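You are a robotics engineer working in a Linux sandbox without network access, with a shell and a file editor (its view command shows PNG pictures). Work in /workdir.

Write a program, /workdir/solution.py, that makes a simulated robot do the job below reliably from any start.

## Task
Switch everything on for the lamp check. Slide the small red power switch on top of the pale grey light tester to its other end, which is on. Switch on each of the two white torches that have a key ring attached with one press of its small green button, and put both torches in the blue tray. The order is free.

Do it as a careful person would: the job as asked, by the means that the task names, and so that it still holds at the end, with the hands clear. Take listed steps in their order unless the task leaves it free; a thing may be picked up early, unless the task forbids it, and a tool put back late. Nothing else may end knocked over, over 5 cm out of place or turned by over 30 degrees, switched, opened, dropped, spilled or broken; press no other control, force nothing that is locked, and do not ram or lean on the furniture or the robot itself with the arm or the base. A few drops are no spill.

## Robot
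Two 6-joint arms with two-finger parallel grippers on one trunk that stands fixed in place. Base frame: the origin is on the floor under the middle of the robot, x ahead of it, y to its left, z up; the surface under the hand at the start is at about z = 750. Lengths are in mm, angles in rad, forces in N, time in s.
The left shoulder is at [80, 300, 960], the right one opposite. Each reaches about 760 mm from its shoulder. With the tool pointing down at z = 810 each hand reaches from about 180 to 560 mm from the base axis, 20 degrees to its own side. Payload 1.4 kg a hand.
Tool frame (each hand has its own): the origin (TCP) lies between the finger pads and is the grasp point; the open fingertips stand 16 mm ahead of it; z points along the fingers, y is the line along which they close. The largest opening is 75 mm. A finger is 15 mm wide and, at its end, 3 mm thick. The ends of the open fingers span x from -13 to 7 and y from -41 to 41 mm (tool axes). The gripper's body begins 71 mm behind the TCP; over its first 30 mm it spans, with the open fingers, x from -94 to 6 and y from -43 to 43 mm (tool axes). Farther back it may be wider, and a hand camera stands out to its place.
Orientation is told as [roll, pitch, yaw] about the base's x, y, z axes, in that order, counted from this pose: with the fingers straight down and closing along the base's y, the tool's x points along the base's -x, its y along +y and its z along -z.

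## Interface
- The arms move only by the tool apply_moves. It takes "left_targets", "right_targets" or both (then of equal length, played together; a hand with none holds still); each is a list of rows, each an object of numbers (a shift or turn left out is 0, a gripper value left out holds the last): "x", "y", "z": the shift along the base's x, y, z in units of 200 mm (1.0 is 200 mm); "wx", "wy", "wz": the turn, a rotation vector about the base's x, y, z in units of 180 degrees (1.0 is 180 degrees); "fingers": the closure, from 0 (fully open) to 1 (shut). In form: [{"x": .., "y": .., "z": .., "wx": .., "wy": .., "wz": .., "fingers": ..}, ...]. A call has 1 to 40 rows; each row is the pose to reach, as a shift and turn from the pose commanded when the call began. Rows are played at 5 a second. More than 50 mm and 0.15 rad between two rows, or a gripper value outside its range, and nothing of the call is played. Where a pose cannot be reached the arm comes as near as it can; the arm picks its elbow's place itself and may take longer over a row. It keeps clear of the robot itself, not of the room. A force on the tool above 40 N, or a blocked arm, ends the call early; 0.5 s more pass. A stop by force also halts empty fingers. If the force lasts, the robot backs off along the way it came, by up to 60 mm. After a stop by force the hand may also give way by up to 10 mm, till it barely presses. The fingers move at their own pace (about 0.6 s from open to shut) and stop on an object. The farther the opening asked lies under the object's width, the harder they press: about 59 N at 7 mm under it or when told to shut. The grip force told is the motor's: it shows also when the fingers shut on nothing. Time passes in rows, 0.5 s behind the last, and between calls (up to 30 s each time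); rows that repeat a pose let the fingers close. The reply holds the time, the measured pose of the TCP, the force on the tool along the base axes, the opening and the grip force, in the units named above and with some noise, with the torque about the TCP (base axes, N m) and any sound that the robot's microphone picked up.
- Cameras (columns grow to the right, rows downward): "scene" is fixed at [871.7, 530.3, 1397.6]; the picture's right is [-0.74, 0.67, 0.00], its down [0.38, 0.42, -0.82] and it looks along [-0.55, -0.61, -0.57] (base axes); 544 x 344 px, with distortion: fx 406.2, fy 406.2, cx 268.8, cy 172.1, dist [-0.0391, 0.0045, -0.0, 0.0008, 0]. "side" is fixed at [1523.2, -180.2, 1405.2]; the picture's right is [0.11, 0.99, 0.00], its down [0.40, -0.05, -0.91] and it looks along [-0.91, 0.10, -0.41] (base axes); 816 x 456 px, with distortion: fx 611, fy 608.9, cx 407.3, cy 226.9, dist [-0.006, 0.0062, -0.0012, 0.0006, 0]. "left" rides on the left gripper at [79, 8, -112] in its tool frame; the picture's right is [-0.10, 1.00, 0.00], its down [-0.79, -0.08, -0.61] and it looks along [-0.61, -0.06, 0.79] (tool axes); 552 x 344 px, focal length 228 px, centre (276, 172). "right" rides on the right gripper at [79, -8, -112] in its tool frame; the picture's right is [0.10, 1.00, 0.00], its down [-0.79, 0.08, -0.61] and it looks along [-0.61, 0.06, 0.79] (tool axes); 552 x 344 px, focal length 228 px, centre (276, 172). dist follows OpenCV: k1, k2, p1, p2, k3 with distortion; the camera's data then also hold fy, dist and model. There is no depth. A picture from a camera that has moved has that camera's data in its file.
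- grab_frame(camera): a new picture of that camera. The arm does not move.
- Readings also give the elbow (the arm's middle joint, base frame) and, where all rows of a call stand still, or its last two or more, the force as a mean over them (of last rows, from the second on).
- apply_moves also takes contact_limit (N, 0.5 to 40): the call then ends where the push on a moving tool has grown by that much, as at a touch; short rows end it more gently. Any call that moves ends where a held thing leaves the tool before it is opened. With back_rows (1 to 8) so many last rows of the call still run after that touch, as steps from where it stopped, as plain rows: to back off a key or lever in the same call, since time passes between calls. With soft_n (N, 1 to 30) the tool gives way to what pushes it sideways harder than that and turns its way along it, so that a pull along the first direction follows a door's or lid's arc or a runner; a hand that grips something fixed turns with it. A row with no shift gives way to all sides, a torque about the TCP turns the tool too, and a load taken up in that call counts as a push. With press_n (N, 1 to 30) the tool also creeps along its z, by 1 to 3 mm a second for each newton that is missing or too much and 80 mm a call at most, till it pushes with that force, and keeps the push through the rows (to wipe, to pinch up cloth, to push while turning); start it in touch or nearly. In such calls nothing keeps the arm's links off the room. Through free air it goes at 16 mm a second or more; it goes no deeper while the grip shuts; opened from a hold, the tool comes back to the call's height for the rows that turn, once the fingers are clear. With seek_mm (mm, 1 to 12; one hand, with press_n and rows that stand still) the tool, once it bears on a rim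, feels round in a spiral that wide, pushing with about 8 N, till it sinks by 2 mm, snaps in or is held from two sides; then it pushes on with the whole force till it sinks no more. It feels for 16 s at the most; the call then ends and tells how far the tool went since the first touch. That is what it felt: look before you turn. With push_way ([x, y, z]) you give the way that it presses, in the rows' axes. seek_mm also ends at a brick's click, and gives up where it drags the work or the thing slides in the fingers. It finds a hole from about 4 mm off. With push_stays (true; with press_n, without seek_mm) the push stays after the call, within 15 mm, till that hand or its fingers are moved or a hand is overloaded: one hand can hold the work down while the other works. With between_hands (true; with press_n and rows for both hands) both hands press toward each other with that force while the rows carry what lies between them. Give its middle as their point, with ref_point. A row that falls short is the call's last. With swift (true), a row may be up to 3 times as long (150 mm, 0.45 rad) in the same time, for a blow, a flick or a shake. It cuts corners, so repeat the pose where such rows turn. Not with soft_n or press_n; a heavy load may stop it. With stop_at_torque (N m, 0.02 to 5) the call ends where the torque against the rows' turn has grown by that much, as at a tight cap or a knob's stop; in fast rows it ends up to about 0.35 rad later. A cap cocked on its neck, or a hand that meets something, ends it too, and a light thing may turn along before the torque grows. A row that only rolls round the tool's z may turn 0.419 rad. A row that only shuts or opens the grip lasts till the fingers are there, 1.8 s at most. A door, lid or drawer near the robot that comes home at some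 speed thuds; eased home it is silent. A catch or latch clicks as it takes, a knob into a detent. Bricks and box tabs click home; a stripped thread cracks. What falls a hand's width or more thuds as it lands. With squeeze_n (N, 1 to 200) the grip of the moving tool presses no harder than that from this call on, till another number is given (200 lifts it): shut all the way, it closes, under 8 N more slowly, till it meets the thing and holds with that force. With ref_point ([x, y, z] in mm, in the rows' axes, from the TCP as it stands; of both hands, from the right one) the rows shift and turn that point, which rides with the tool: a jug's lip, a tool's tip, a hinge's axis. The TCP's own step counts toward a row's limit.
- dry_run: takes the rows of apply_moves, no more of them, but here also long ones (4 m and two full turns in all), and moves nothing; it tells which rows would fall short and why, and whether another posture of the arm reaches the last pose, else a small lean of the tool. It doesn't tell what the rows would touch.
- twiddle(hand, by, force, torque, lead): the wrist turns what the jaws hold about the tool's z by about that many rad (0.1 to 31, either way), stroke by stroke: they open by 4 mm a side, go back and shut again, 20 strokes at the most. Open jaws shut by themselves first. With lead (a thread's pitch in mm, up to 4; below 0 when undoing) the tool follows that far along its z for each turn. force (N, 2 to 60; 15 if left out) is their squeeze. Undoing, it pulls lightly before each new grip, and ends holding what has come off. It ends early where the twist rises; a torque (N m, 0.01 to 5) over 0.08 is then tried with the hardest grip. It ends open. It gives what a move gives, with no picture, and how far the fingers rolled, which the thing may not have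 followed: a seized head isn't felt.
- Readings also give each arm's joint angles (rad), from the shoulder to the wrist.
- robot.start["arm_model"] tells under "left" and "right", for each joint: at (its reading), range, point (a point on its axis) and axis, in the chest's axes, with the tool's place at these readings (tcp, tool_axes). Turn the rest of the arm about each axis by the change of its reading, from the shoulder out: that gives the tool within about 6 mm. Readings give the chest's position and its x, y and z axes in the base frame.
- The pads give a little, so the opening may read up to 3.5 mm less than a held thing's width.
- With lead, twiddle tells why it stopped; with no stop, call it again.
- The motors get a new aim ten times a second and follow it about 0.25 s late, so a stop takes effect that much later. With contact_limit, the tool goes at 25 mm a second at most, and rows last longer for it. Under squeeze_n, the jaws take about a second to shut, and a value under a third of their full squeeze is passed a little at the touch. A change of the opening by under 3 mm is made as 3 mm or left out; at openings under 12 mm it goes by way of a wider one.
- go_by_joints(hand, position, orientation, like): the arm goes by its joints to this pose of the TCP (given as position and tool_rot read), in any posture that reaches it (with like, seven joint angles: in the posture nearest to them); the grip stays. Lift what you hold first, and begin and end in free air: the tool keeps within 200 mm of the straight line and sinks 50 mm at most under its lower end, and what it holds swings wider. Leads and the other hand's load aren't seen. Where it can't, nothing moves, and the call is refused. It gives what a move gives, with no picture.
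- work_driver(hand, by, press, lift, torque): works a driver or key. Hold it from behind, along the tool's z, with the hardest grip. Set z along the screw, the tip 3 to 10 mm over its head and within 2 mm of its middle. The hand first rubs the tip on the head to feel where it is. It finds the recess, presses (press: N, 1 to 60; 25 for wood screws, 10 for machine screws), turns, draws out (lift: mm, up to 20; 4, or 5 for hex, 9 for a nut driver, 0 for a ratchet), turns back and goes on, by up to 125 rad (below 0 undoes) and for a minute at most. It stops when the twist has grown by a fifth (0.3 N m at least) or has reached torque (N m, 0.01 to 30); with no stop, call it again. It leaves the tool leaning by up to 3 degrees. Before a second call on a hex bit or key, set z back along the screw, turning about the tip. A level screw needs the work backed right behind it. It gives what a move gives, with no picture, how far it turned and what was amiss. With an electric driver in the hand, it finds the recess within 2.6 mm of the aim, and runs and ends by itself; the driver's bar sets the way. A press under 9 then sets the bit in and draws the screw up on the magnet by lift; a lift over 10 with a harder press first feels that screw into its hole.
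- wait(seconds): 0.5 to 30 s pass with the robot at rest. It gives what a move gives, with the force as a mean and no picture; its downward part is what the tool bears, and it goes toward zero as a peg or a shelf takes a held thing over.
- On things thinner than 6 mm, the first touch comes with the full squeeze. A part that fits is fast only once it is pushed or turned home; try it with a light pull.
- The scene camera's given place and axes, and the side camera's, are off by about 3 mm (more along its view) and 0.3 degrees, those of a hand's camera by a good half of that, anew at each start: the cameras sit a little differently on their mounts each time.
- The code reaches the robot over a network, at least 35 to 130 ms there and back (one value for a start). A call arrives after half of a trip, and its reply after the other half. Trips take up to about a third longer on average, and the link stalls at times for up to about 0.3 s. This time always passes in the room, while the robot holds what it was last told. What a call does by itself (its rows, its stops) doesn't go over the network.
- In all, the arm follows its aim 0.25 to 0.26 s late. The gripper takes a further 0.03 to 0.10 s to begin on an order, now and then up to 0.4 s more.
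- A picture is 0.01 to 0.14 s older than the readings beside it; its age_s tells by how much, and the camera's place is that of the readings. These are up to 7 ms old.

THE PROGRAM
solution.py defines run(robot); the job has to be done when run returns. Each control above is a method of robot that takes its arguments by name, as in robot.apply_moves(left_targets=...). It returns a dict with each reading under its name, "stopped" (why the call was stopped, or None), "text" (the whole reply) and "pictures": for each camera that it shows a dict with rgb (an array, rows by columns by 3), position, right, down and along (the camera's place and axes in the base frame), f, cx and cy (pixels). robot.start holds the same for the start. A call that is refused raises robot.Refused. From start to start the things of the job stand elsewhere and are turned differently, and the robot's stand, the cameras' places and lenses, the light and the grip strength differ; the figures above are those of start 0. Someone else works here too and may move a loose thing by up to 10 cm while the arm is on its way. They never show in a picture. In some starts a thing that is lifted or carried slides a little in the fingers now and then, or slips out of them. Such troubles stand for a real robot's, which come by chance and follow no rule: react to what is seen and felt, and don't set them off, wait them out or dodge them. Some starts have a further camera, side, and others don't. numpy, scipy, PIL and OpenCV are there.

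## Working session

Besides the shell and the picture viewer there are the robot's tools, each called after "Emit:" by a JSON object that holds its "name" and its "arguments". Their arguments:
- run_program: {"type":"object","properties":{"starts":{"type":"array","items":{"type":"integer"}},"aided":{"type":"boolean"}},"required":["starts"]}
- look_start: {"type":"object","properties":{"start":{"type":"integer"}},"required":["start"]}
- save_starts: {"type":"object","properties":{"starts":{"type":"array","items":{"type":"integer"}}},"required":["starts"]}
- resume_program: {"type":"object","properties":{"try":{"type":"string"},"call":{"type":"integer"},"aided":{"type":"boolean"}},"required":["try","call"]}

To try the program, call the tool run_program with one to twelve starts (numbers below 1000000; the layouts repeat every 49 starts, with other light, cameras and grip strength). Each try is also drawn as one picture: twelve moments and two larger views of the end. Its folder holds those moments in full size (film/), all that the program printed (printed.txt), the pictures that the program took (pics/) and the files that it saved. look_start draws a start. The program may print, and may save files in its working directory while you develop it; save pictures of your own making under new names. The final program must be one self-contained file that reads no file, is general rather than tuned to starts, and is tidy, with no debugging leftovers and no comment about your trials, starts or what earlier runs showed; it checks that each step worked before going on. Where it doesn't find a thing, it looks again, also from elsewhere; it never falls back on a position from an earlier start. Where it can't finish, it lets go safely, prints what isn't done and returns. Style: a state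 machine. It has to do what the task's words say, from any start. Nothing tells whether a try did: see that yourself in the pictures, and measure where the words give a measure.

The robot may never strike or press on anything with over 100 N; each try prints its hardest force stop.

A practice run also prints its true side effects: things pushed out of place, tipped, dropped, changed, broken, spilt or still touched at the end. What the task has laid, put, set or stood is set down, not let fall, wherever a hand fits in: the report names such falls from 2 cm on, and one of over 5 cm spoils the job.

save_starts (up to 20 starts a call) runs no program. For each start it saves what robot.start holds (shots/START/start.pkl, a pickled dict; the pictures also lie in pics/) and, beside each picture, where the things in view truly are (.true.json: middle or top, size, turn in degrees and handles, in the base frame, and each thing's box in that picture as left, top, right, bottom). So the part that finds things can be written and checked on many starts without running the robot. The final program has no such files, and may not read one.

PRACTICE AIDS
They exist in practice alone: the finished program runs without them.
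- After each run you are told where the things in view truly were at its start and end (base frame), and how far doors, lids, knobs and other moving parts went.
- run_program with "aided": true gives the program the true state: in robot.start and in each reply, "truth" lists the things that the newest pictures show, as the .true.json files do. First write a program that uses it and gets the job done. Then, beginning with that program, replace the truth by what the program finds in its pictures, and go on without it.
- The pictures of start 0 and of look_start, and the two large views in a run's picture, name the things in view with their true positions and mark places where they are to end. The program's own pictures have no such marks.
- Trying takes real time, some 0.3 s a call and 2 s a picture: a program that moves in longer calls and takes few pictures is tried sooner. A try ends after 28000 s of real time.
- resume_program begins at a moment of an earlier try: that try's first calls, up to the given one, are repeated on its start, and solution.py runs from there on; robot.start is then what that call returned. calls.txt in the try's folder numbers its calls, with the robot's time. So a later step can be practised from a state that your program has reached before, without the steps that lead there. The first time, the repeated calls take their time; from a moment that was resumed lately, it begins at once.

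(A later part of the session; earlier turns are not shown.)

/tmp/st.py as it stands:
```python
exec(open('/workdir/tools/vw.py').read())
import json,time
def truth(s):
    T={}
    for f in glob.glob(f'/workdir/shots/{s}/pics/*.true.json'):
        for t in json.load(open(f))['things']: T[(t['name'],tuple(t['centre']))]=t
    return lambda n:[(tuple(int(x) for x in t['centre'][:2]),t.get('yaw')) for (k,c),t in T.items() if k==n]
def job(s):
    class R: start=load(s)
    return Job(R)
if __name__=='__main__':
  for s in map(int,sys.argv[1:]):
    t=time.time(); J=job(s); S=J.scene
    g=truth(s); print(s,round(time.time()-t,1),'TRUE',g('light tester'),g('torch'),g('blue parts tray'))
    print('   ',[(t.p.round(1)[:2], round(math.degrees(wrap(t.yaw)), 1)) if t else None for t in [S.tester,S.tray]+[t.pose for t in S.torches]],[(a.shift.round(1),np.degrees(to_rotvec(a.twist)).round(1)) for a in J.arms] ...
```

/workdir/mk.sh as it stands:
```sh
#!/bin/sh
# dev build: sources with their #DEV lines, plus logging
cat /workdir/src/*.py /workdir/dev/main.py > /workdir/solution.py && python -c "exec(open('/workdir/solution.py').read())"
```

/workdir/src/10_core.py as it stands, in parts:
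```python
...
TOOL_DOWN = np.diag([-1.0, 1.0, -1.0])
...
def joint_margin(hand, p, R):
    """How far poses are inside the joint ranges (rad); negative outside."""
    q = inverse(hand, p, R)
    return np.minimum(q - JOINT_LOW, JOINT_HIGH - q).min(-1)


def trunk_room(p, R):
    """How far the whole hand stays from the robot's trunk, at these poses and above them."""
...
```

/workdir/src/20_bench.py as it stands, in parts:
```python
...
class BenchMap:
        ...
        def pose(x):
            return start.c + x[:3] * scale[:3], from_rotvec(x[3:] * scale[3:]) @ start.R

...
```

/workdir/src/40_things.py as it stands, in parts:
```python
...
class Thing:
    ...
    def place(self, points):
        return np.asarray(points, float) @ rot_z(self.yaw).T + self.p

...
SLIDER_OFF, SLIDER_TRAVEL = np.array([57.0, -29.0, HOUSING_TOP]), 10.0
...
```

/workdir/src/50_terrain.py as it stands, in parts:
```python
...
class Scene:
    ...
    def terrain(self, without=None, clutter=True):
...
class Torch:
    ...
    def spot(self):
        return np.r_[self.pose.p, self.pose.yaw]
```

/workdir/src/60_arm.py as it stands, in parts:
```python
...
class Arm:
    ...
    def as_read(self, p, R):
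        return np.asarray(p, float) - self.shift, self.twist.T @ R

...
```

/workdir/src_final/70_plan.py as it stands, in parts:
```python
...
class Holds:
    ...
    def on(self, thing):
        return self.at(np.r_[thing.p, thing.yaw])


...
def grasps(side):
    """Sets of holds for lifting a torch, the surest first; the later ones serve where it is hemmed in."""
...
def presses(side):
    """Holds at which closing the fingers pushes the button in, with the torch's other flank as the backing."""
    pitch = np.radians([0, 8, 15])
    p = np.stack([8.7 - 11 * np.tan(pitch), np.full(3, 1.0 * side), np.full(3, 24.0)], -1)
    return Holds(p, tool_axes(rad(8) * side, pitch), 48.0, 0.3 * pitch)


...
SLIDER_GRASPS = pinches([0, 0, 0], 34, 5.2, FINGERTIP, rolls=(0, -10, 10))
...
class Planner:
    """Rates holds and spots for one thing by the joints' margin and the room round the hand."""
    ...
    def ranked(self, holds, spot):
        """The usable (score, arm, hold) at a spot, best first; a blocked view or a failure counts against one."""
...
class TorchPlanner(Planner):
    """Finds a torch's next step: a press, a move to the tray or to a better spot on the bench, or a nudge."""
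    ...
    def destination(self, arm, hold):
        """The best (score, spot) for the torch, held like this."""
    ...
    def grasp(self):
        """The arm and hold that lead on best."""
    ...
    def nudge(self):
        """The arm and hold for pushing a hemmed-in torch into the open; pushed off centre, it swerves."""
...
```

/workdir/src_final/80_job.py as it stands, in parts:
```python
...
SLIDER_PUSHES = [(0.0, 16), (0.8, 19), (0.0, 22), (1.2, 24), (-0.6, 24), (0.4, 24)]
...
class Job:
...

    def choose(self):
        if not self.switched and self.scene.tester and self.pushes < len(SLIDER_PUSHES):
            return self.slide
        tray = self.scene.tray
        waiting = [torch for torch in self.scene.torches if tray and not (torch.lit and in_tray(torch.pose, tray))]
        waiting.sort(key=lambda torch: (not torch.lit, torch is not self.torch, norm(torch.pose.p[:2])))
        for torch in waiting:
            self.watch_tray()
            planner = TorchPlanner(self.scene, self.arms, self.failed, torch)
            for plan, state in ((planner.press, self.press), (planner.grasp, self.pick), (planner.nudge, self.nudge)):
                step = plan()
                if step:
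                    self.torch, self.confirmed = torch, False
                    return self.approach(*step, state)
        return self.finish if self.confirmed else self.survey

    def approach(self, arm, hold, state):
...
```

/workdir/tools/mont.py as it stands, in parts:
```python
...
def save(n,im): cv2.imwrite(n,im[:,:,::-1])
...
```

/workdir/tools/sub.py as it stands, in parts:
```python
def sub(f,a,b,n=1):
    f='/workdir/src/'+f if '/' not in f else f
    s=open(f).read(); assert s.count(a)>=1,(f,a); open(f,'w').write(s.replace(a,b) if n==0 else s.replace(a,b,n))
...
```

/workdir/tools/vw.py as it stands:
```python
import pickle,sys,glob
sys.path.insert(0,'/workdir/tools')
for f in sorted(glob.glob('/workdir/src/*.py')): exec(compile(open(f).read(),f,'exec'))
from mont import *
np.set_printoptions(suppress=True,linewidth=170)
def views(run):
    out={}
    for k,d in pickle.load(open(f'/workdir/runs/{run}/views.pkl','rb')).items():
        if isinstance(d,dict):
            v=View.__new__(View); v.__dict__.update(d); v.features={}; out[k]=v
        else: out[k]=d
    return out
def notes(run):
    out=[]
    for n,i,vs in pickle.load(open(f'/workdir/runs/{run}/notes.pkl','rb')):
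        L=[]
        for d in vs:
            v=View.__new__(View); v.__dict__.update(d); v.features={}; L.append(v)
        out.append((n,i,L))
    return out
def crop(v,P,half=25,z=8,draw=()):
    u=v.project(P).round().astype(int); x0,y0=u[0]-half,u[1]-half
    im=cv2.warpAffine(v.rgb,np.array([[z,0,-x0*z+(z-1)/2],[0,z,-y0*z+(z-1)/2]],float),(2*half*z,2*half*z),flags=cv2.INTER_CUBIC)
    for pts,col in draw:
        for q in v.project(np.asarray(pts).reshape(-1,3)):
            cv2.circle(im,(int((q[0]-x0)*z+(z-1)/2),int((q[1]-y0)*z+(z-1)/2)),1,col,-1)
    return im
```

```bash
cd /workdir; cat > /tmp/pl.py <<'E'
exec(open('/tmp/st.py').read().split("if __name__")[0])
def ang(h): return Rotation.from_matrix(h.R @ TOOL_DOWN).as_euler('ZXY', degrees=True).round() * [1, 1, -1]
J=job(44); S=J.scene
opts=Planner(S,J.arms,[],S.tester).ranked(SLIDER_GRASPS, np.r_[S.tester.place(SLIDER_OFF + [SLIDER_TRAVEL / 2, 0, 0]), S.tester.yaw])
for sc,a,h in opts[:6]: print('slider',round(sc,2),a.hand,ang(h))
for t in S.torches:
  for side in (1,):
    print(t.pose.p.round(),math.degrees(t.pose.yaw))
    P=TorchPlanner(S,J.arms,[],t)
    print(' press',[(round(sc,2),a.hand,ang(h)) for sc,a,h in P.ranked(presses(t.side),t.spot())])
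    for k,holds in enumerate(grasps(t.side)):
        o=P.ranked(holds,t.spot())
        print(' grasp',k,len(o),[(round(sc,2),a.hand,ang(h).tolist(),trunk_room(*a.as_read(*h.on(t.pose))).round(),joint_margin(a.hand,*a.as_read(*h.on(t.pose))).round(2)) for sc,a,h in o[:3]])
    g=P.grasp(); print(' ->',g and (g[0].hand,ang(g[1]),P.destination(*g)))
    g=P.nudge(); print(' nudge',g and (g[0].hand,g[1].p,ang(g[1])))
    print(len(P.stations),P.station_bonus.max())
im=np.dstack([S.printed*100,(S.terrain().heights-750)*3,(S.terrain().heights>750)*200]).clip(0,255).astype(np.uint8)
ink=J.bench.total/(J.bench.weight+1e-6)
save('v/t44.png',np.vstack([cv2.resize(im,None,fx=2,fy=2,interpolation=0)[::-1,::-1],np.dstack([(128+ink*300).clip(0,255).astype(np.uint8)[::-1,::-1]]*3)]))
E
python /tmp/pl.py
```

```text
chart scene 2 (array([ 4.7, -0.1, -0.6]), array([-0.07, -0.11, -0.39]))
chart side 2 (array([ 6.8, -3.5,  3.6]), array([ 0.28, -0.05, -0.19]))
      cand [385. 402. 750.] 138 0.77 0.95 False
      cand [237. 331. 750.] -151 0.64 0.96 False
slider 0.29 left [-0.  0. 10.]
slider 0.29 left [-0.  0. -0.]
slider 0.21 left [ -0. -10.  10.]
slider 0.21 left [ 0. 10. 10.]
slider 0.2 left [ -0. -10.  -0.]
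slider 0.2 left [-0. 10. -0.]
[385. 402. 750.] 138.2172245779765
 press []
 grasp 0 180 [(np.float64(0.18), 'left', [180.0, 10.0, 27.0], np.float64(98.0), np.float64(0.39)), (np.float64(0.17), 'left', [180.0, 0.0, 10.0], np.float64(125.0), np.float64(0.74)), (np.float64(0.17), 'left', [180.0, 0.0, -0.0], np.float64(142.0), np.float64(0.74))]
 grasp 1 54 [(np.float64(0.29), 'left', [180.0, 0.0, 10.0], np.float64(105.0), np.float64(0.64)), (np.float64(0.29), 'left', [180.0, 0.0, -0.0], np.float64(118.0), np.float64(0.76)), (np.float64(0.28), 'left', [180.0, 0.0, 20.0], np.float64(97.0), np.float64(0.55))]
 grasp 2 180 [(np.float64(0.17), 'left', [180.0, 0.0, 10.0], np.float64(125.0), np.float64(0.74)), (np.float64(0.17), 'left', [180.0, 0.0, -0.0], np.float64(142.0), np.float64(0.74)), (np.float64(0.16), 'left', [180.0, 0.0, 20.0], np.float64(114.0), np.float64(0.63))]
 grasp 3 28 [(np.float64(0.21), 'left', [-90.0, 10.0, 10.0], np.float64(141.0), np.float64(0.77)), (np.float64(0.2), 'left', [-90.0, 10.0, -0.0], np.float64(159.0), np.float64(0.57)), (np.float64(0.19), 'left', [-90.0, 10.0, 20.0], np.float64(126.0), np.float64(0.66))]
 grasp 4 54 [(np.float64(0.29), 'left', [180.0, 0.0, 10.0], np.float64(105.0), np.float64(0.64)), (np.float64(0.29), 'left', [180.0, 0.0, -0.0], np.float64(118.0), np.float64(0.76)), (np.float64(0.28), 'left', [180.0, 0.0, 20.0], np.float64(97.0), np.float64(0.55))]
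 -> ('left', array([180.,   0.,  10.]), (np.float64(0.2549555293188405), array([350.        , 275.        , 750.        ,   4.45058959])))
 nudge ('left', array([46.48245903, -4.26383885, 21.75692405]), array([-100.,    0.,   10.]))
2832 -0.037591178161216154
[237. 331. 750.] 208.79811377050413
 press []
 grasp 0 21 [(np.float64(0.16), 'left', [180.0, 0.0, -15.0], np.float64(39.0), np.float64(0.47)), (np.float64(0.16), 'left', [180.0, 10.0, -15.0], np.float64(48.0), np.float64(0.53)), (np.float64(0.11), 'left', [180.0, 18.0, -15.0], np.float64(50.0), np.float64(0.56))]
 grasp 1 0 []
 grasp 2 20 [(np.float64(0.16), 'left', [180.0, 0.0, -15.0], np.float64(39.0), np.float64(0.47)), (np.float64(0.16), 'left', [180.0, 10.0, -15.0], np.float64(48.0), np.float64(0.53)), (np.float64(0.11), 'left', [180.0, 18.0, -15.0], np.float64(50.0), np.float64(0.57))]
 grasp 3 2 [(np.float64(-0.06), 'left', [90.0, -5.0, -15.0], np.float64(22.0), np.float64(0.31)), (np.float64(-0.07), 'left', [90.0, -10.0, -15.0], np.float64(25.0), np.float64(0.38))]
 grasp 4 0 []
 -> ('left', array([180.,   0., -15.]), (np.float64(0.23406358978108285), array([325.        , 300.        , 750.        ,   1.30899694])))
 nudge ('left', array([-50.14110472,  -7.        ,  21.45481322]), array([180.,   0., -15.]))
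2904 -0.02895097373172758
```

View /workdir/v/t44.png

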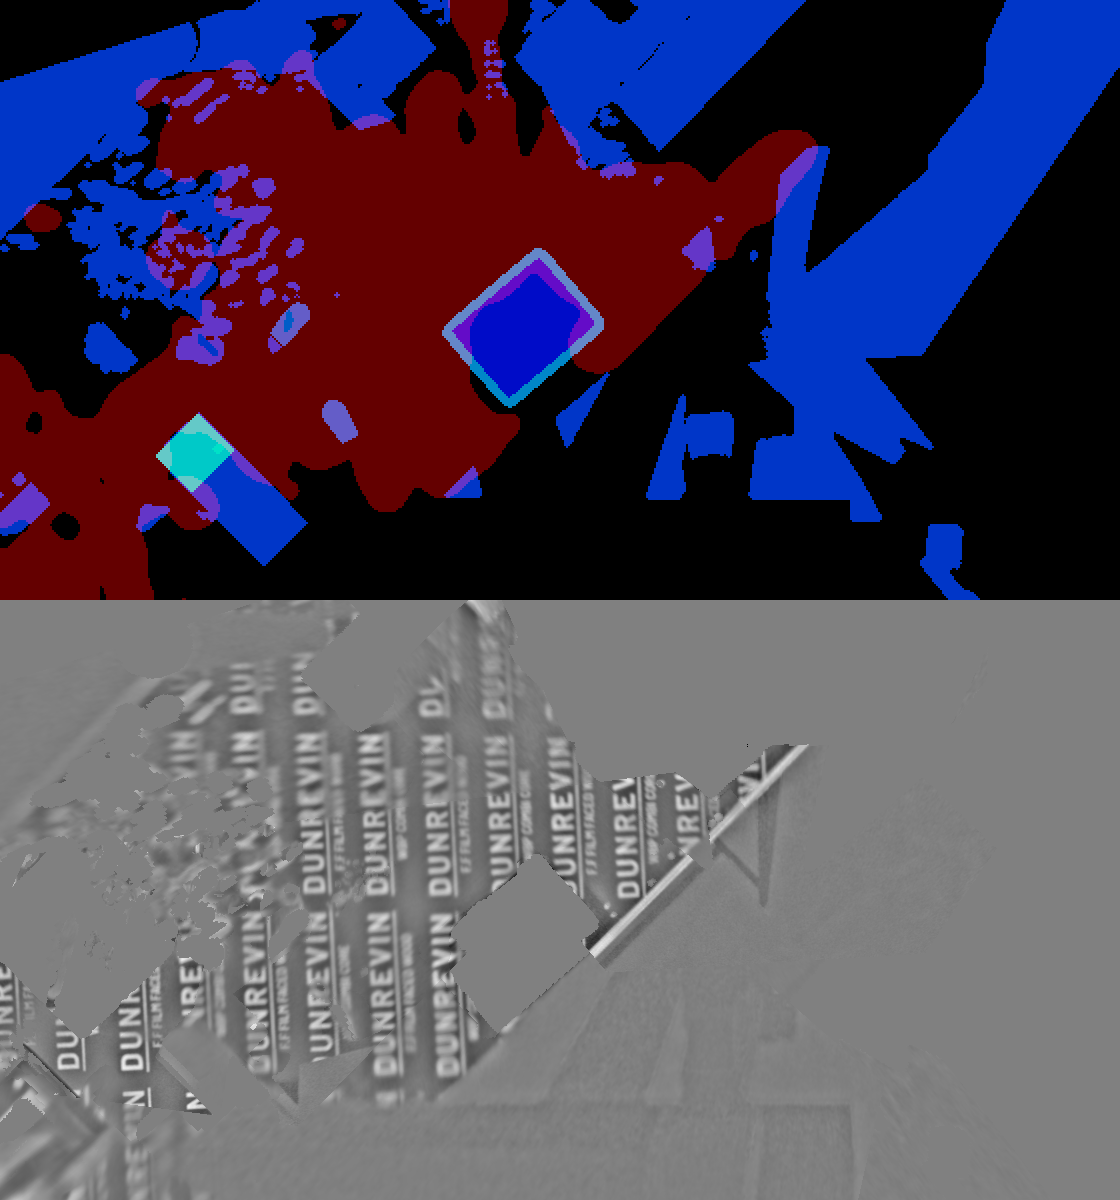

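```bash
cd /workdir; ./mk.sh
```

```text
(no output)
```

Emit:
{"name": "run_program", "arguments": {"starts": [44,93,142,191]}}

```text
start 44: the program ran to its end; ended at 348 s after 241 calls; force stops 0; side effects: none; picture: runs/043_start44/film.png
truly, at the start (base frame, mm): tester power slider middle [195.0, 508.0, 817.0], slid to 0.0 (shut 0.0, open 10.0); torch middle [239.0, 329.0, 762.0], turned -152.0 degrees; blue parts tray middle [378.0, 52.0, 770.0], turned -139.0 degrees; torch middle [385.0, 400.0, 762.0], turned 137.0 degrees; light tester middle [134.0, 488.0, 781.0], turned -45.0 degrees; press ram middle [120.0, 785.0, 910.0], slid to -0.0 (shut 0.0, open 52.0); mating upper half middle [341.0, 536.0, 757.0], turned 86.0 degrees; screwdriver direction slider middle [353.0, 733.0, 787.0], slid to 0.0 (shut 0.0, open 7.0); cordless screwdriver middle [362.0, 726.0, 770.0], turned -102.0 degrees; screw basket middle [361.0, 725.0, 770.0], turned 135.0 degrees; screwdriver run key middle [378.0, 727.0, 787.0], slid to -0.0 (shut 0.0, open 2.0); press lever middle [55.0, 779.0, 1002.0], turned to -0.0 degrees (shut 0.0, open 100.0); mating upper half middle [399.0, 590.0, 755.0], turned -154.0 degrees; lower shell middle [379.0, 519.0, 757.0], turned 116.0 degrees; mating upper half middle [429.0, 610.0, 775.0], turned 164.0 degrees; mating upper half middle [415.0, 547.0, 757.0], turned -121.0 degrees
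truly, at the end (base frame, mm): tester power slider middle [202.0, 515.0, 817.0], slid to 10.0 (shut 0.0, open 10.0); torch middle [337.0, 68.0, 766.0], turned 160.0 degrees; blue parts tray middle [378.0, 52.0, 770.0], turned -139.0 degrees; torch middle [400.0, 26.0, 766.0], turned -139.0 degrees; light tester middle [134.0, 488.0, 781.0], turned -45.0 degrees; press ram middle [120.0, 785.0, 910.0], slid to -0.0 (shut 0.0, open 52.0); mating upper half middle [341.0, 536.0, 757.0], turned 86.0 degrees; screwdriver direction slider middle [353.0, 733.0, 787.0], slid to 0.0 (shut 0.0, open 7.0); cordless screwdriver middle [362.0, 726.0, 770.0], turned -102.0 degrees; screw basket middle [361.0, 725.0, 770.0], turned 135.0 degrees; screwdriver run key middle [378.0, 727.0, 787.0], slid to -0.0 (shut 0.0, open 2.0); press lever middle [55.0, 779.0, 1002.0], turned to -0.0 degrees (shut 0.0, open 100.0); mating upper half middle [399.0, 590.0, 755.0], turned -154.0 degrees; lower shell middle [379.0, 519.0, 757.0], turned 116.0 degrees; mating upper half middle [429.0, 610.0, 775.0], turned 164.0 degrees; mating upper half middle [415.0, 547.0, 757.0], turned -121.0 degrees
truly, parts that move: tester power slider slides from 0 (shut) to 10 (open) mm: 0 at the start, 0 to 10 on the way, 10 at the end; press ram slides from 0 (shut) to 52 (open) mm: -0 at the start, -0 to -0 on the way, -0 at the end; screwdriver direction slider slides from 0 (shut) to 7 (open) mm: 0 at the start, 0 to 0 on the way, 0 at the end; screwdriver run key slides from 0 (shut) to 2 (open) mm: -0 at the start, -0 to -0 on the way, -0 at the end; press lever turns from 0 (shut) to 100 (open) degrees: -0 at the start, -0 to -0 on the way, -0 at the end; tuck box lid turns from 0 (shut) to 150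 (open) degrees: -0 at the start, -0 to -0 on the way, -0 at the end; torch button slides from 0 (shut) to 1 (open) mm: -0 at the start, -0 to -0 on the way, -0 at the end
Done.

start 93: the program ran to its end; ended at 325 s after 226 calls; force stops 0; side effects: none; picture: runs/043_start93/film.png
truly, at the start (base frame, mm): tester power slider middle [195.0, 508.0, 817.0], slid to 0.0 (shut 0.0, open 10.0); torch middle [239.0, 329.0, 762.0], turned -152.0 degrees; blue parts tray middle [378.0, 52.0, 770.0], turned -139.0 degrees; torch middle [384.0, 400.0, 762.0], turned 140.0 degrees; light tester middle [134.0, 488.0, 781.0], turned -45.0 degrees; press ram middle [120.0, 785.0, 910.0], slid to -0.0 (shut 0.0, open 52.0); mating upper half middle [341.0, 536.0, 757.0], turned 86.0 degrees; cordless screwdriver middle [362.0, 726.0, 770.0], turned -102.0 degrees; screw basket middle [361.0, 725.0, 770.0], turned 135.0 degrees; screwdriver run key middle [378.0, 727.0, 787.0], slid to -0.0 (shut 0.0, open 2.0); press lever middle [55.0, 779.0, 1002.0], turned to -0.0 degrees (shut 0.0, open 100.0); mating upper half middle [399.0, 590.0, 755.0], turned -154.0 degrees; lower shell middle [379.0, 519.0, 757.0], turned 116.0 degrees; mating upper half middle [429.0, 610.0, 775.0], turned 164.0 degrees; mating upper half middle [415.0, 547.0, 757.0], turned -121.0 degrees; lower shell middle [443.0, 633.0, 771.0], turned -160.0 degrees
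truly, at the end (base frame, mm): tester power slider middle [202.0, 515.0, 817.0], slid to 10.0 (shut 0.0, open 10.0); torch middle [401.0, 25.0, 766.0], turned -125.0 degrees; blue parts tray middle [378.0, 52.0, 770.0], turned -139.0 degrees; torch middle [356.0, 79.0, 766.0], turned 131.0 degrees; light tester middle [135.0, 488.0, 781.0], turned -45.0 degrees; press ram middle [120.0, 785.0, 910.0], slid to -0.0 (shut 0.0, open 52.0); mating upper half middle [341.0, 536.0, 757.0], turned 86.0 degrees; cordless screwdriver middle [362.0, 726.0, 770.0], turned -102.0 degrees; screw basket middle [361.0, 725.0, 770.0], turned 135.0 degrees; screwdriver run key middle [378.0, 727.0, 787.0], slid to -0.0 (shut 0.0, open 2.0); press lever middle [55.0, 779.0, 1002.0], turned to -0.0 degrees (shut 0.0, open 100.0); mating upper half middle [399.0, 590.0, 755.0], turned -154.0 degrees; lower shell middle [379.0, 519.0, 757.0], turned 116.0 degrees; mating upper half middle [429.0, 610.0, 775.0], turned 164.0 degrees; mating upper half middle [415.0, 547.0, 757.0], turned -121.0 degrees; lower shell middle [443.0, 633.0, 771.0], turned -160.0 degrees
truly, parts that move: tester power slider slides from 0 (shut) to 10 (open) mm: 0 at the start, 0 to 10 on the way, 10 at the end; press ram slides from 0 (shut) to 52 (open) mm: -0 at the start, -0 to -0 on the way, -0 at the end; screwdriver run key slides from 0 (shut) to 2 (open) mm: -0 at the start, -0 to -0 on the way, -0 at the end; press lever turns from 0 (shut) to 100 (open) degrees: -0 at the start, -0 to -0 on the way, -0 at the end; tuck box lid turns from 0 (shut) to 150 (open) degrees: -0 at the start, -0 to -0 on the way, -0 at the end; torch button slides from 0 (shut) to 1 (open) mm: -0 at the start, -0 to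 -0 on the way, -0 at the end
Done.

start 142: the program ran to its end; ended at 351 s after 244 calls; force stops 0; side effects: none; picture: runs/043_start142/film.png
truly, at the start (base frame, mm): tester power slider middle [195.0, 508.0, 817.0], slid to 0.0 (shut 0.0, open 10.0); torch middle [239.0, 329.0, 762.0], turned -152.0 degrees; blue parts tray middle [378.0, 52.0, 770.0], turned -139.0 degrees; torch middle [384.0, 400.0, 762.0], turned 140.0 degrees; light tester middle [134.0, 488.0, 781.0], turned -45.0 degrees; press ram middle [120.0, 785.0, 910.0], slid to -0.0 (shut 0.0, open 52.0); mating upper half middle [341.0, 536.0, 757.0], turned 86.0 degrees; cordless screwdriver middle [362.0, 726.0, 770.0], turned -102.0 degrees; screw basket middle [361.0, 725.0, 770.0], turned 135.0 degrees; press lever middle [55.0, 779.0, 1002.0], turned to -0.0 degrees (shut 0.0, open 100.0); mating upper half middle [399.0, 590.0, 755.0], turned -154.0 degrees; lower shell middle [379.0, 519.0, 757.0], turned 116.0 degrees; mating upper half middle [429.0, 610.0, 775.0], turned 164.0 degrees; mating upper half middle [415.0, 547.0, 757.0], turned -121.0 degrees; lower shell middle [443.0, 633.0, 771.0], turned -160.0 degrees; mating upper half middle [442.0, 652.0, 764.0], turned -143.0 degrees
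truly, at the end (base frame, mm): tester power slider middle [202.0, 515.0, 817.0], slid to 10.0 (shut 0.0, open 10.0); torch middle [400.0, 23.0, 767.0], turned -126.0 degrees; blue parts tray middle [378.0, 53.0, 770.0], turned -139.0 degrees; torch middle [357.0, 76.0, 767.0], turned 131.0 degrees; light tester middle [134.0, 488.0, 781.0], turned -45.0 degrees; press ram middle [120.0, 785.0, 910.0], slid to -0.0 (shut 0.0, open 52.0); mating upper half middle [341.0, 536.0, 757.0], turned 86.0 degrees; cordless screwdriver middle [362.0, 726.0, 770.0], turned -102.0 degrees; screw basket middle [361.0, 725.0, 770.0], turned 135.0 degrees; press lever middle [55.0, 779.0, 1002.0], turned to -0.0 degrees (shut 0.0, open 100.0); mating upper half middle [399.0, 590.0, 755.0], turned -154.0 degrees; lower shell middle [379.0, 519.0, 757.0], turned 116.0 degrees; mating upper half middle [429.0, 610.0, 775.0], turned 164.0 degrees; mating upper half middle [415.0, 547.0, 757.0], turned -121.0 degrees; lower shell middle [443.0, 633.0, 771.0], turned -160.0 degrees; mating upper half middle [442.0, 652.0, 764.0], turned -143.0 degrees
truly, parts that move: tester power slider slides from 0 (shut) to 10 (open) mm: 0 at the start, 0 to 10 on the way, 10 at the end; press ram slides from 0 (shut) to 52 (open) mm: -0 at the start, -0 to -0 on the way, -0 at the end; press lever turns from 0 (shut) to 100 (open) degrees: -0 at the start, -0 to -0 on the way, -0 at the end; tuck box lid turns from 0 (shut) to 150 (open) degrees: -0 at the start, -0 to -0 on the way, -0 at the end; torch button slides from 0 (shut) to 1 (open) mm: -0 at the start, -0 to -0 on the way, -0 at the end
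Done.

start 191: the program ran to its end; ended at 347 s after 235 calls; force stops 0; side effects: none; picture: runs/043_start191/film.png
truly, at the start (base frame, mm): tester power slider middle [195.0, 508.0, 817.0], slid to 0.0 (shut 0.0, open 10.0); torch middle [239.0, 329.0, 762.0], turned -152.0 degrees; blue parts tray middle [378.0, 52.0, 770.0], turned -139.0 degrees; torch middle [384.0, 400.0, 762.0], turned 140.0 degrees; light tester middle [134.0, 488.0, 781.0], turned -45.0 degrees; press ram middle [120.0, 785.0, 910.0], slid to -0.0 (shut 0.0, open 52.0); mating upper half middle [341.0, 536.0, 757.0], turned 86.0 degrees; screwdriver direction slider middle [353.0, 733.0, 787.0], slid to 0.0 (shut 0.0, open 7.0); cordless screwdriver middle [362.0, 726.0, 770.0], turned -102.0 degrees; screw basket middle [361.0, 725.0, 770.0], turned 135.0 degrees; screwdriver run key middle [378.0, 727.0, 787.0], slid to -0.0 (shut 0.0, open 2.0); press lever middle [55.0, 779.0, 1002.0], turned to -0.0 degrees (shut 0.0, open 100.0); mating upper half middle [399.0, 590.0, 755.0], turned -154.0 degrees; lower shell middle [379.0, 519.0, 757.0], turned 116.0 degrees; mating upper half middle [429.0, 610.0, 775.0], turned 164.0 degrees; mating upper half middle [415.0, 547.0, 757.0], turned -121.0 degrees
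truly, at the end (base frame, mm): tester power slider middle [202.0, 515.0, 817.0], slid to 10.0 (shut 0.0, open 10.0); torch middle [399.0, 25.0, 766.0], turned -125.0 degrees; blue parts tray middle [378.0, 52.0, 770.0], turned -139.0 degrees; torch middle [357.0, 80.0, 766.0], turned 130.0 degrees; light tester middle [134.0, 488.0, 781.0], turned -45.0 degrees; press ram middle [120.0, 785.0, 910.0], slid to -0.0 (shut 0.0, open 52.0); mating upper half middle [341.0, 536.0, 757.0], turned 86.0 degrees; screwdriver direction slider middle [353.0, 733.0, 787.0], slid to 0.0 (shut 0.0, open 7.0); cordless screwdriver middle [362.0, 726.0, 770.0], turned -102.0 degrees; screw basket middle [361.0, 725.0, 770.0], turned 135.0 degrees; screwdriver run key middle [378.0, 727.0, 787.0], slid to -0.0 (shut 0.0, open 2.0); press lever middle [55.0, 779.0, 1002.0], turned to -0.0 degrees (shut 0.0, open 100.0); mating upper half middle [399.0, 590.0, 755.0], turned -154.0 degrees; lower shell middle [379.0, 519.0, 757.0], turned 116.0 degrees; mating upper half middle [429.0, 610.0, 775.0], turned 164.0 degrees; mating upper half middle [415.0, 547.0, 757.0], turned -121.0 degrees
truly, parts that move: tester power slider slides from 0 (shut) to 10 (open) mm: 0 at the start, 0 to 10 on the way, 10 at the end; press ram slides from 0 (shut) to 52 (open) mm: -0 at the start, -0 to -0 on the way, -0 at the end; screwdriver direction slider slides from 0 (shut) to 7 (open) mm: 0 at the start, 0 to 0 on the way, 0 at the end; screwdriver run key slides from 0 (shut) to 2 (open) mm: -0 at the start, -0 to -0 on the way, -0 at the end; press lever turns from 0 (shut) to 100 (open) degrees: -0 at the start, -0 to -0 on the way, -0 at the end; tuck box lid turns from 0 (shut) to 150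 (open) degrees: -0 at the start, -0 to -0 on the way, -0 at the end; torch button slides from 0 (shut) to 1 (open) mm: -0 at the start, -0 to -0 on the way, -0 at the end
Done.
```

```bash
cd /workdir; cp -r src src_043; cut -c1-190 runs/043_start44/dbg.txt | grep -v "bear\|gone" | head -150; cat tools/lit.py; python tools/lit.py 043
```

```text
/workdir/runs/043_start44
chart scene 2 (array([ 4.7, -0.1, -0.6]), array([-0.07, -0.11, -0.39]))
chart side 2 (array([ 6.8, -3.5,  3.6]), array([ 0.28, -0.05, -0.19]))
      cand [385. 402. 750.] 138 0.77 0.95 False
      cand [237. 331. 750.] -151 0.64 0.96 False
[0] survey
      cand [385. 402. 750.] 138 0.77 1.0 True
      cand [237. 330. 750.] -151 0.71 0.96 True
    [(array([132.7, 493.7, 750. ]), 42.6), (array([378.2,  52.8, 750. ]), -49.6), (array([385.4, 402.2, 750. ]), 138.1), (array([237.3, 330.5, 750. ]), -151.2)] [False, False]
[40] choose
[40] slide
   tester [134.2 490.9 750. ] 45.7 0.8 (array([194.8, 511.2, 812. ]), -0.2, 1.0) True 19
   tester [133.9 491.  750. ] 45.1 0.87 (array([194.5, 511.9, 812. ]), 0.7, 0.87) True 23
   tester [133.8 490.8 750. ] 44.9 0.81 (array([194.5, 511.4, 812. ]), 0.5, 0.93) True 30
   miss [ 0.5 -0.4 -0.9] [-0.   0.   0.3]
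   tester [134.5 490.9 750. ] 45.7 0.76 (array([201.8, 518.4, 812. ]), 9.6, 1.0) True 48
[86] choose
   watch (array([-2.,  1.,  0.]), 1.0, 0.9) 0.9
   watch (array([-2., -1.,  0.]), 0.97, 0.91) 0.9
   plan pick left [180.   0. -15.] ease 0.18
   sight [238.7 329.8 750. ] -152.5 fit 0.98 contrast 0.84 ring 1.0 slot 0.44 glow 1.11 True 52
[90] pick
   sight [238.5 329.7 750. ] -152.4 fit 0.97 contrast 0.8 ring 1.0 slot 0.47 glow 1.3 True 56
   sight [238.7 329.7 750. ] -152.3 fit 0.93 contrast 0.71 ring 1.0 slot 0.39 glow 1.36 True 63
   miss [ 0.5  0.4 -0.1] [ 0.  -0.2 -0.2]
   gripped 31.0 17.6
   gauge [0.2 0.3 0. ] -0.1 0.82 True 65
[105] carry
   watch (array([-2.,  1.,  0.]), 1.0, 0.9) 0.9
   watch (array([-3., -1.,  0.]), 0.95, 0.91) 0.9
   to [300. 250. 750.] -105 0.26
   gauge [0.2 0.3 0. ] -0.3 0.74 True 70
[112] set_down
   lowered [-0.3  0.1  0.4] 31.0
   sight [300.  248.8 750. ] -105.1 fit 1.0 contrast 0.77 ring 0.96 slot 0.47 glow 1.2 True 78
[121] choose
   watch (array([-2.,  1.,  0.]), 1.0, 0.9) 0.9
   watch (array([-3., -1.,  0.]), 0.95, 0.92) 0.9
   plan press left [ 8.  0. -0.] ease 0.3
   sight [299.9 248.9 750. ] -105.1 fit 1.0 contrast 0.7 ring 0.85 slot 0.37 glow 1.19 True 84
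[131] press
   sight [299.9 248.8 750. ] -105.2 fit 1.0 contrast 0.77 ring 0.85 slot 0.35 glow 1.26 True 88
   sight [299.8 249.  750. ] -105.0 fit 0.96 contrast 0.76 ring 0.74 slot 0.33 glow 1.39 True 95
   miss [ 0.3  0.1 -1.2] [-0.   0.1 -0.2]
   >> 96 apply_moves ['heard: click']
   pressed 28.7 8.1
   sight [300.3 249.4 750. ] -107.7 fit 0.98 contrast 0.75 ring 0.92 slot 0.34 glow 2.6 True 98
[150] choose
   watch (array([-2.,  1.,  0.]), 1.0, 0.9) 0.9
   watch (array([-3., -1.,  0.]), 0.97, 0.91) 0.9
   plan pick left [180.   0.  -0.] ease 0.3
   sight [300.5 249.3 750. ] -107.8 fit 1.0 contrast 0.73 ring 1.0 slot 0.38 glow 1.07 True 105
[159] pick
   sight [300.4 249.4 750. ] -107.9 fit 0.97 contrast 0.68 ring 1.0 slot 0.34 glow 1.19 True 110
   sight [300.3 249.3 750. ] -107.9 fit 0.95 contrast 0.55 ring 0.93 slot 0.28 glow 1.28 True 117
   miss [-0.5  0.7 -0.5] [-0.1 -0.3  0. ]
   gripped 31.0 18.5
   gauge [0.4 0.8 0. ] -0.7 0.84 True 119
[176] carry
   watch (array([-2.,  1.,  0.]), 1.0, 0.91) 0.9
   watch (array([-3., -1.,  0.]), 0.97, 0.91) 0.9
   to [338.1  66.  754. ] 160 0.95
   tray (array([377.9,  52.1, 750. ]), -49.9, 0.86, array([0.8 , 0.49])) [351.  68. 866.] True 123
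   gauge [-0.1  0.   0. ] 0.4 0.89 True 125
[185] set_down
   lowered [0.1 0.4 0.7] 31.0
   sight [338.1  66.8 754. ] 159.4 fit 0.94 contrast 0.76 ring 0.03 slot 0.25 glow 1.15 True 133
[196] choose
   watch (array([-2.,  3.,  0.]), 0.77, 0.64) 0.64
   watch (array([-2., -1.,  0.]), 0.86, 0.77) 0.77
   plan pick left [180.   0.  10.] ease 0.3
   sight [386.3 400.8 750. ] 136.9 fit 1.0 contrast 0.81 ring 1.0 slot 0.3 glow 1.19 True 138
[203] pick
   sight [386.1 400.8 750. ] 136.9 fit 1.0 contrast 0.72 ring 0.76 slot 0.27 glow 1.19 True 142
   sight [386.  400.9 750. ] 137.0 fit 1.0 contrast 0.71 ring 0.35 slot 0.24 glow 1.32 True 149
   miss [-0.8 -1.6  1.5] [ 0.1 -0.   0.1]
   gripped 31.0 17.7
   gauge [ 0.2 -1.5  0. ] 1.0 0.99 True 151
[218] carry
   watch (array([-1.,  2.,  0.]), 1.0, 0.83) 0.82
   watch (array([-2., -1.,  0.]), 0.95, 0.84) 0.83
   to [500. 275. 750.] -105 0.25
   gauge [0.  0.3 0. ] 0.4 0.95 True 157
[227] set_down
   lowered [1.5 0.8 0.5] 31.0
   sight [501.9 274.9 750. ] -105.6 fit 1.0 contrast 0.69 ring 0.98 slot 0.36 glow 1.01 True 171
[243] choose
   watch (array([-1.,  2.,  0.]), 1.0, 0.83) 0.82
   watch (array([-2., -1.,  0.]), 0.97, 0.83) 0.82
   plan press left [ 8.  0. -0.] ease 0.3
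   sight [501.7 274.8 750. ] -105.7 fit 0.98 contrast 0.72 ring 0.97 slot 0.34 glow 1.28 True 177
[254] press
   sight [501.7 274.9 750. ] -105.7 fit 1.0 contrast 0.74 ring 0.85 slot 0.31 glow 1.33 True 181
   sight [501.8 274.9 750. ] -105.6 fit 1.0 contrast 0.78 ring 0.82 slot 0.35 glow 1.46 True 186
   miss [-0.2  0.4 -0.6] [ 0.  -0.1 -0.2]
   >> 187 apply_moves ['heard: click']
   pressed 29.0 7.2
   sight [502.7 275.3 750. ] -108.4 fit 0.99 contrast 0.8 ring 1.0 slot 0.35 glow 2.7 True 189
[272] choose
   watch (array([-2.,  2.,  0.]), 1.0, 0.82) 0.81
   watch (array([-2., -1.,  0.]), 0.73, 0.71) 0.71
   plan pick left [180.   0.  10.] ease 0.3
   sight [503.  275.4 750. ] -108.3 fit 0.98 contrast 0.73 ring 0.95 slot 0.28 glow 0.99 True 196
[281] pick
   sight [502.9 275.4 750. ] -108.4 fit 0.99 contrast 0.66 ring 0.96 slot 0.32 glow 1.13 True 200
   sight [502.9 275.4 750. ] -108.5 fit 0.81 contrast 0.57 ring 1.0 slot 0.23 glow 1.27 True 207
   miss [ 0.9 -1.3 -0.4] [-0.1  0.2  0. ]
   gripped 31.0 17.7
   gauge [ 0.6 -1.1  0. ] 1.4 0.93 True 209
[296] carry
   watch (array([-1.,  2.,  0.]), 1.0, 0.83) 0.82
   watch (array([-2., -1.,  0.]), 0.91, 0.82) 0.82
   to [401.1  24.6 754. ] -140 0.87
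   tray (array([379.1,  52.3, 750. ]), -49.0, 0.73, array([0.67, 0.43])) [407.  34. 858.] True 213
   gauge [-0.2  0.   0. ] -0.6 0.93 True 215
[306] set_down
   lowered [-0.4  0.9  1. ] 31.0
   sight [400.9  25.4 754. ] -139.2 fit 0.98 contrast 0.76 ring 0.13 slot 0.31 glow 1.22 True 225
[319] choose
[319] survey
      cand [339.  66. 750.] 159 0.57 0.18 True
      cand [403.  24. 750.] -138 0.53 0.26 True
    [(array([132.9, 493.6, 750. ]), 42.7), (array([378.1,  52.5, 750. ]), -49.6), (array([339.4,  65.8, 754. ]), 159.0), (array([403.3,  23.5, 754. ]), -138.3)] [True, True]
[348] choose
[348] finish
Done.
import sys,glob,re
for d in sorted(glob.glob(f'/workdir/runs/{sys.argv[1]}_start*')):
    T=open(d+'/dbg.txt').read().split('\n'); out=[]; state=''; last=None; pend=False; tray=False
    for l in T:
        m=re.match(r'\[\d+\] (\w+)',l)
        if m: state=m.group(1)
        g=re.search(r'glow ([\d.]+)',l)
        if 'heard' in l: out.append('<'+l.split('heard: ')[1].strip("']")+'@'+state+'>')
        if l.startswith('Trouble'): out.append('!'+l[9:50])
        if 'pressed' in l: out.append(f'P{last}->'); pend=True
        if l.startswith('   to '): tray='754' in l
        if l.startswith('   tray (') :
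            out.append('t')
        if g:
            last=g.group(1)
            if pend: out[-1]+=last; pend=False
            if state=='set_down' and tray: out.append('T'+last)
    print(d.split('start')[-1],' '.join(out))
142 <click@press> P1.38->2.83 t T1.36 <click@press> P1.62->3.11 t T1.68
191 <click@press> P1.43->2.59 t T1.31 <click@press> P1.52->2.72 t T1.64
44 <click@press> P1.39->2.6 t T1.15 <click@press> P1.46->2.7 t T1.22
93 <click@press> P1.42->2.74 t T1.27 <click@press> P1.2->2.47 t T1.63
```

View /workdir/runs/043_start44/film.png

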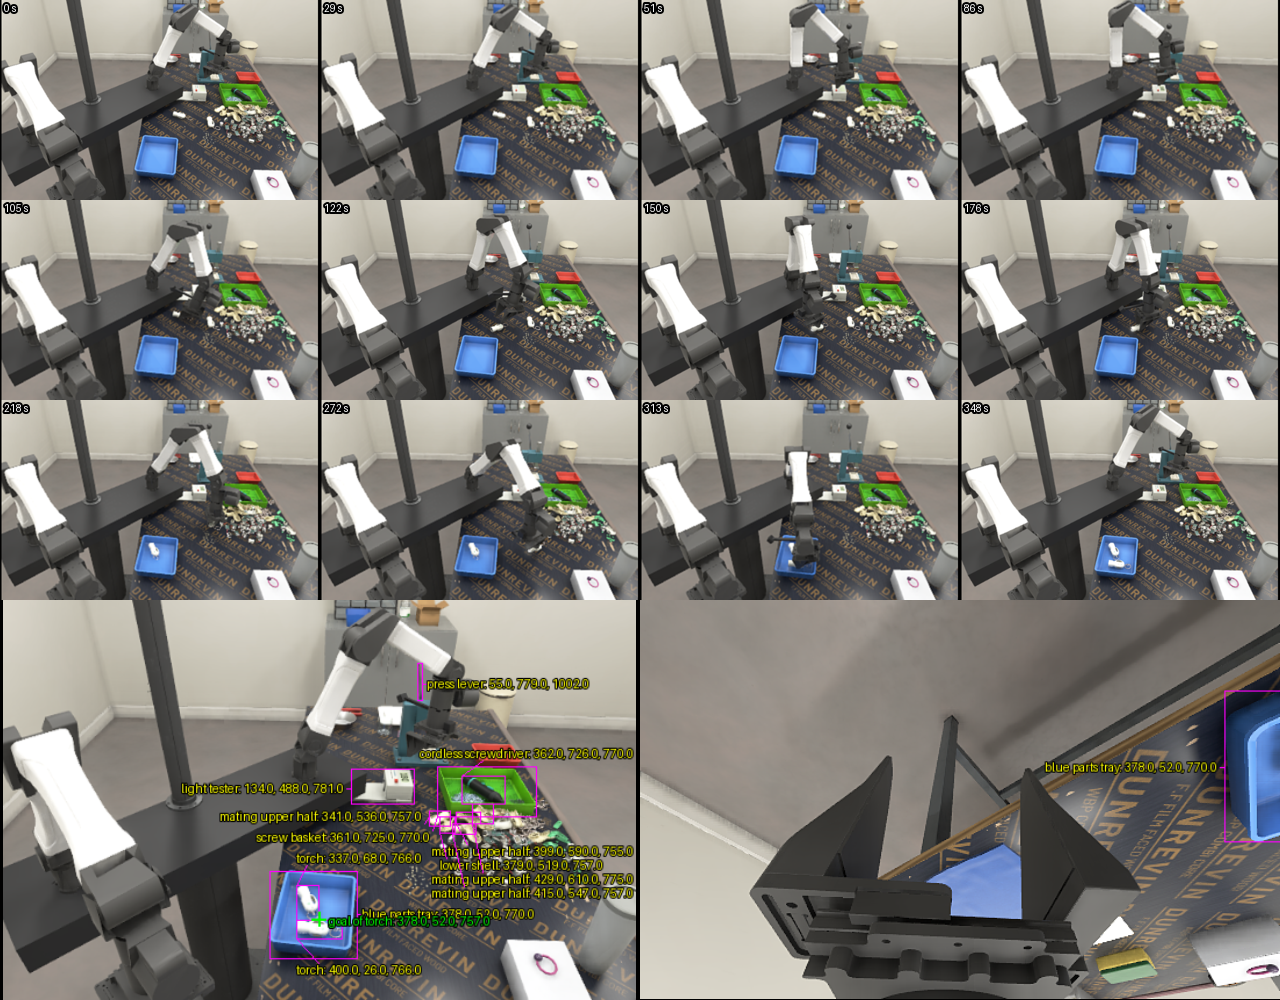

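```bash
cd /workdir; python - <<'E'
import sys; sys.path.insert(0,'tools')
from sub import *
sub('80_job.py','''    def choose(self):
        if not self.switched and self.scene.tester and self.pushes < len(SLIDER_PUSHES):
            return self.slide
''','''    def choose(self):
        """Picks the next step: the switch comes first, but after some trouble it waits for the torches."""
        to_slide = not self.switched and self.scene.tester and self.pushes < len(SLIDER_PUSHES)
        if to_slide and self.troubles < 3:
            return self.slide
''')
sub('80_job.py','''        return self.finish if self.confirmed else self.survey
''','''        if to_slide:
            return self.slide
        return self.finish if self.confirmed else self.survey
''')
E
./mk.sh
```

```text
(no output)
```

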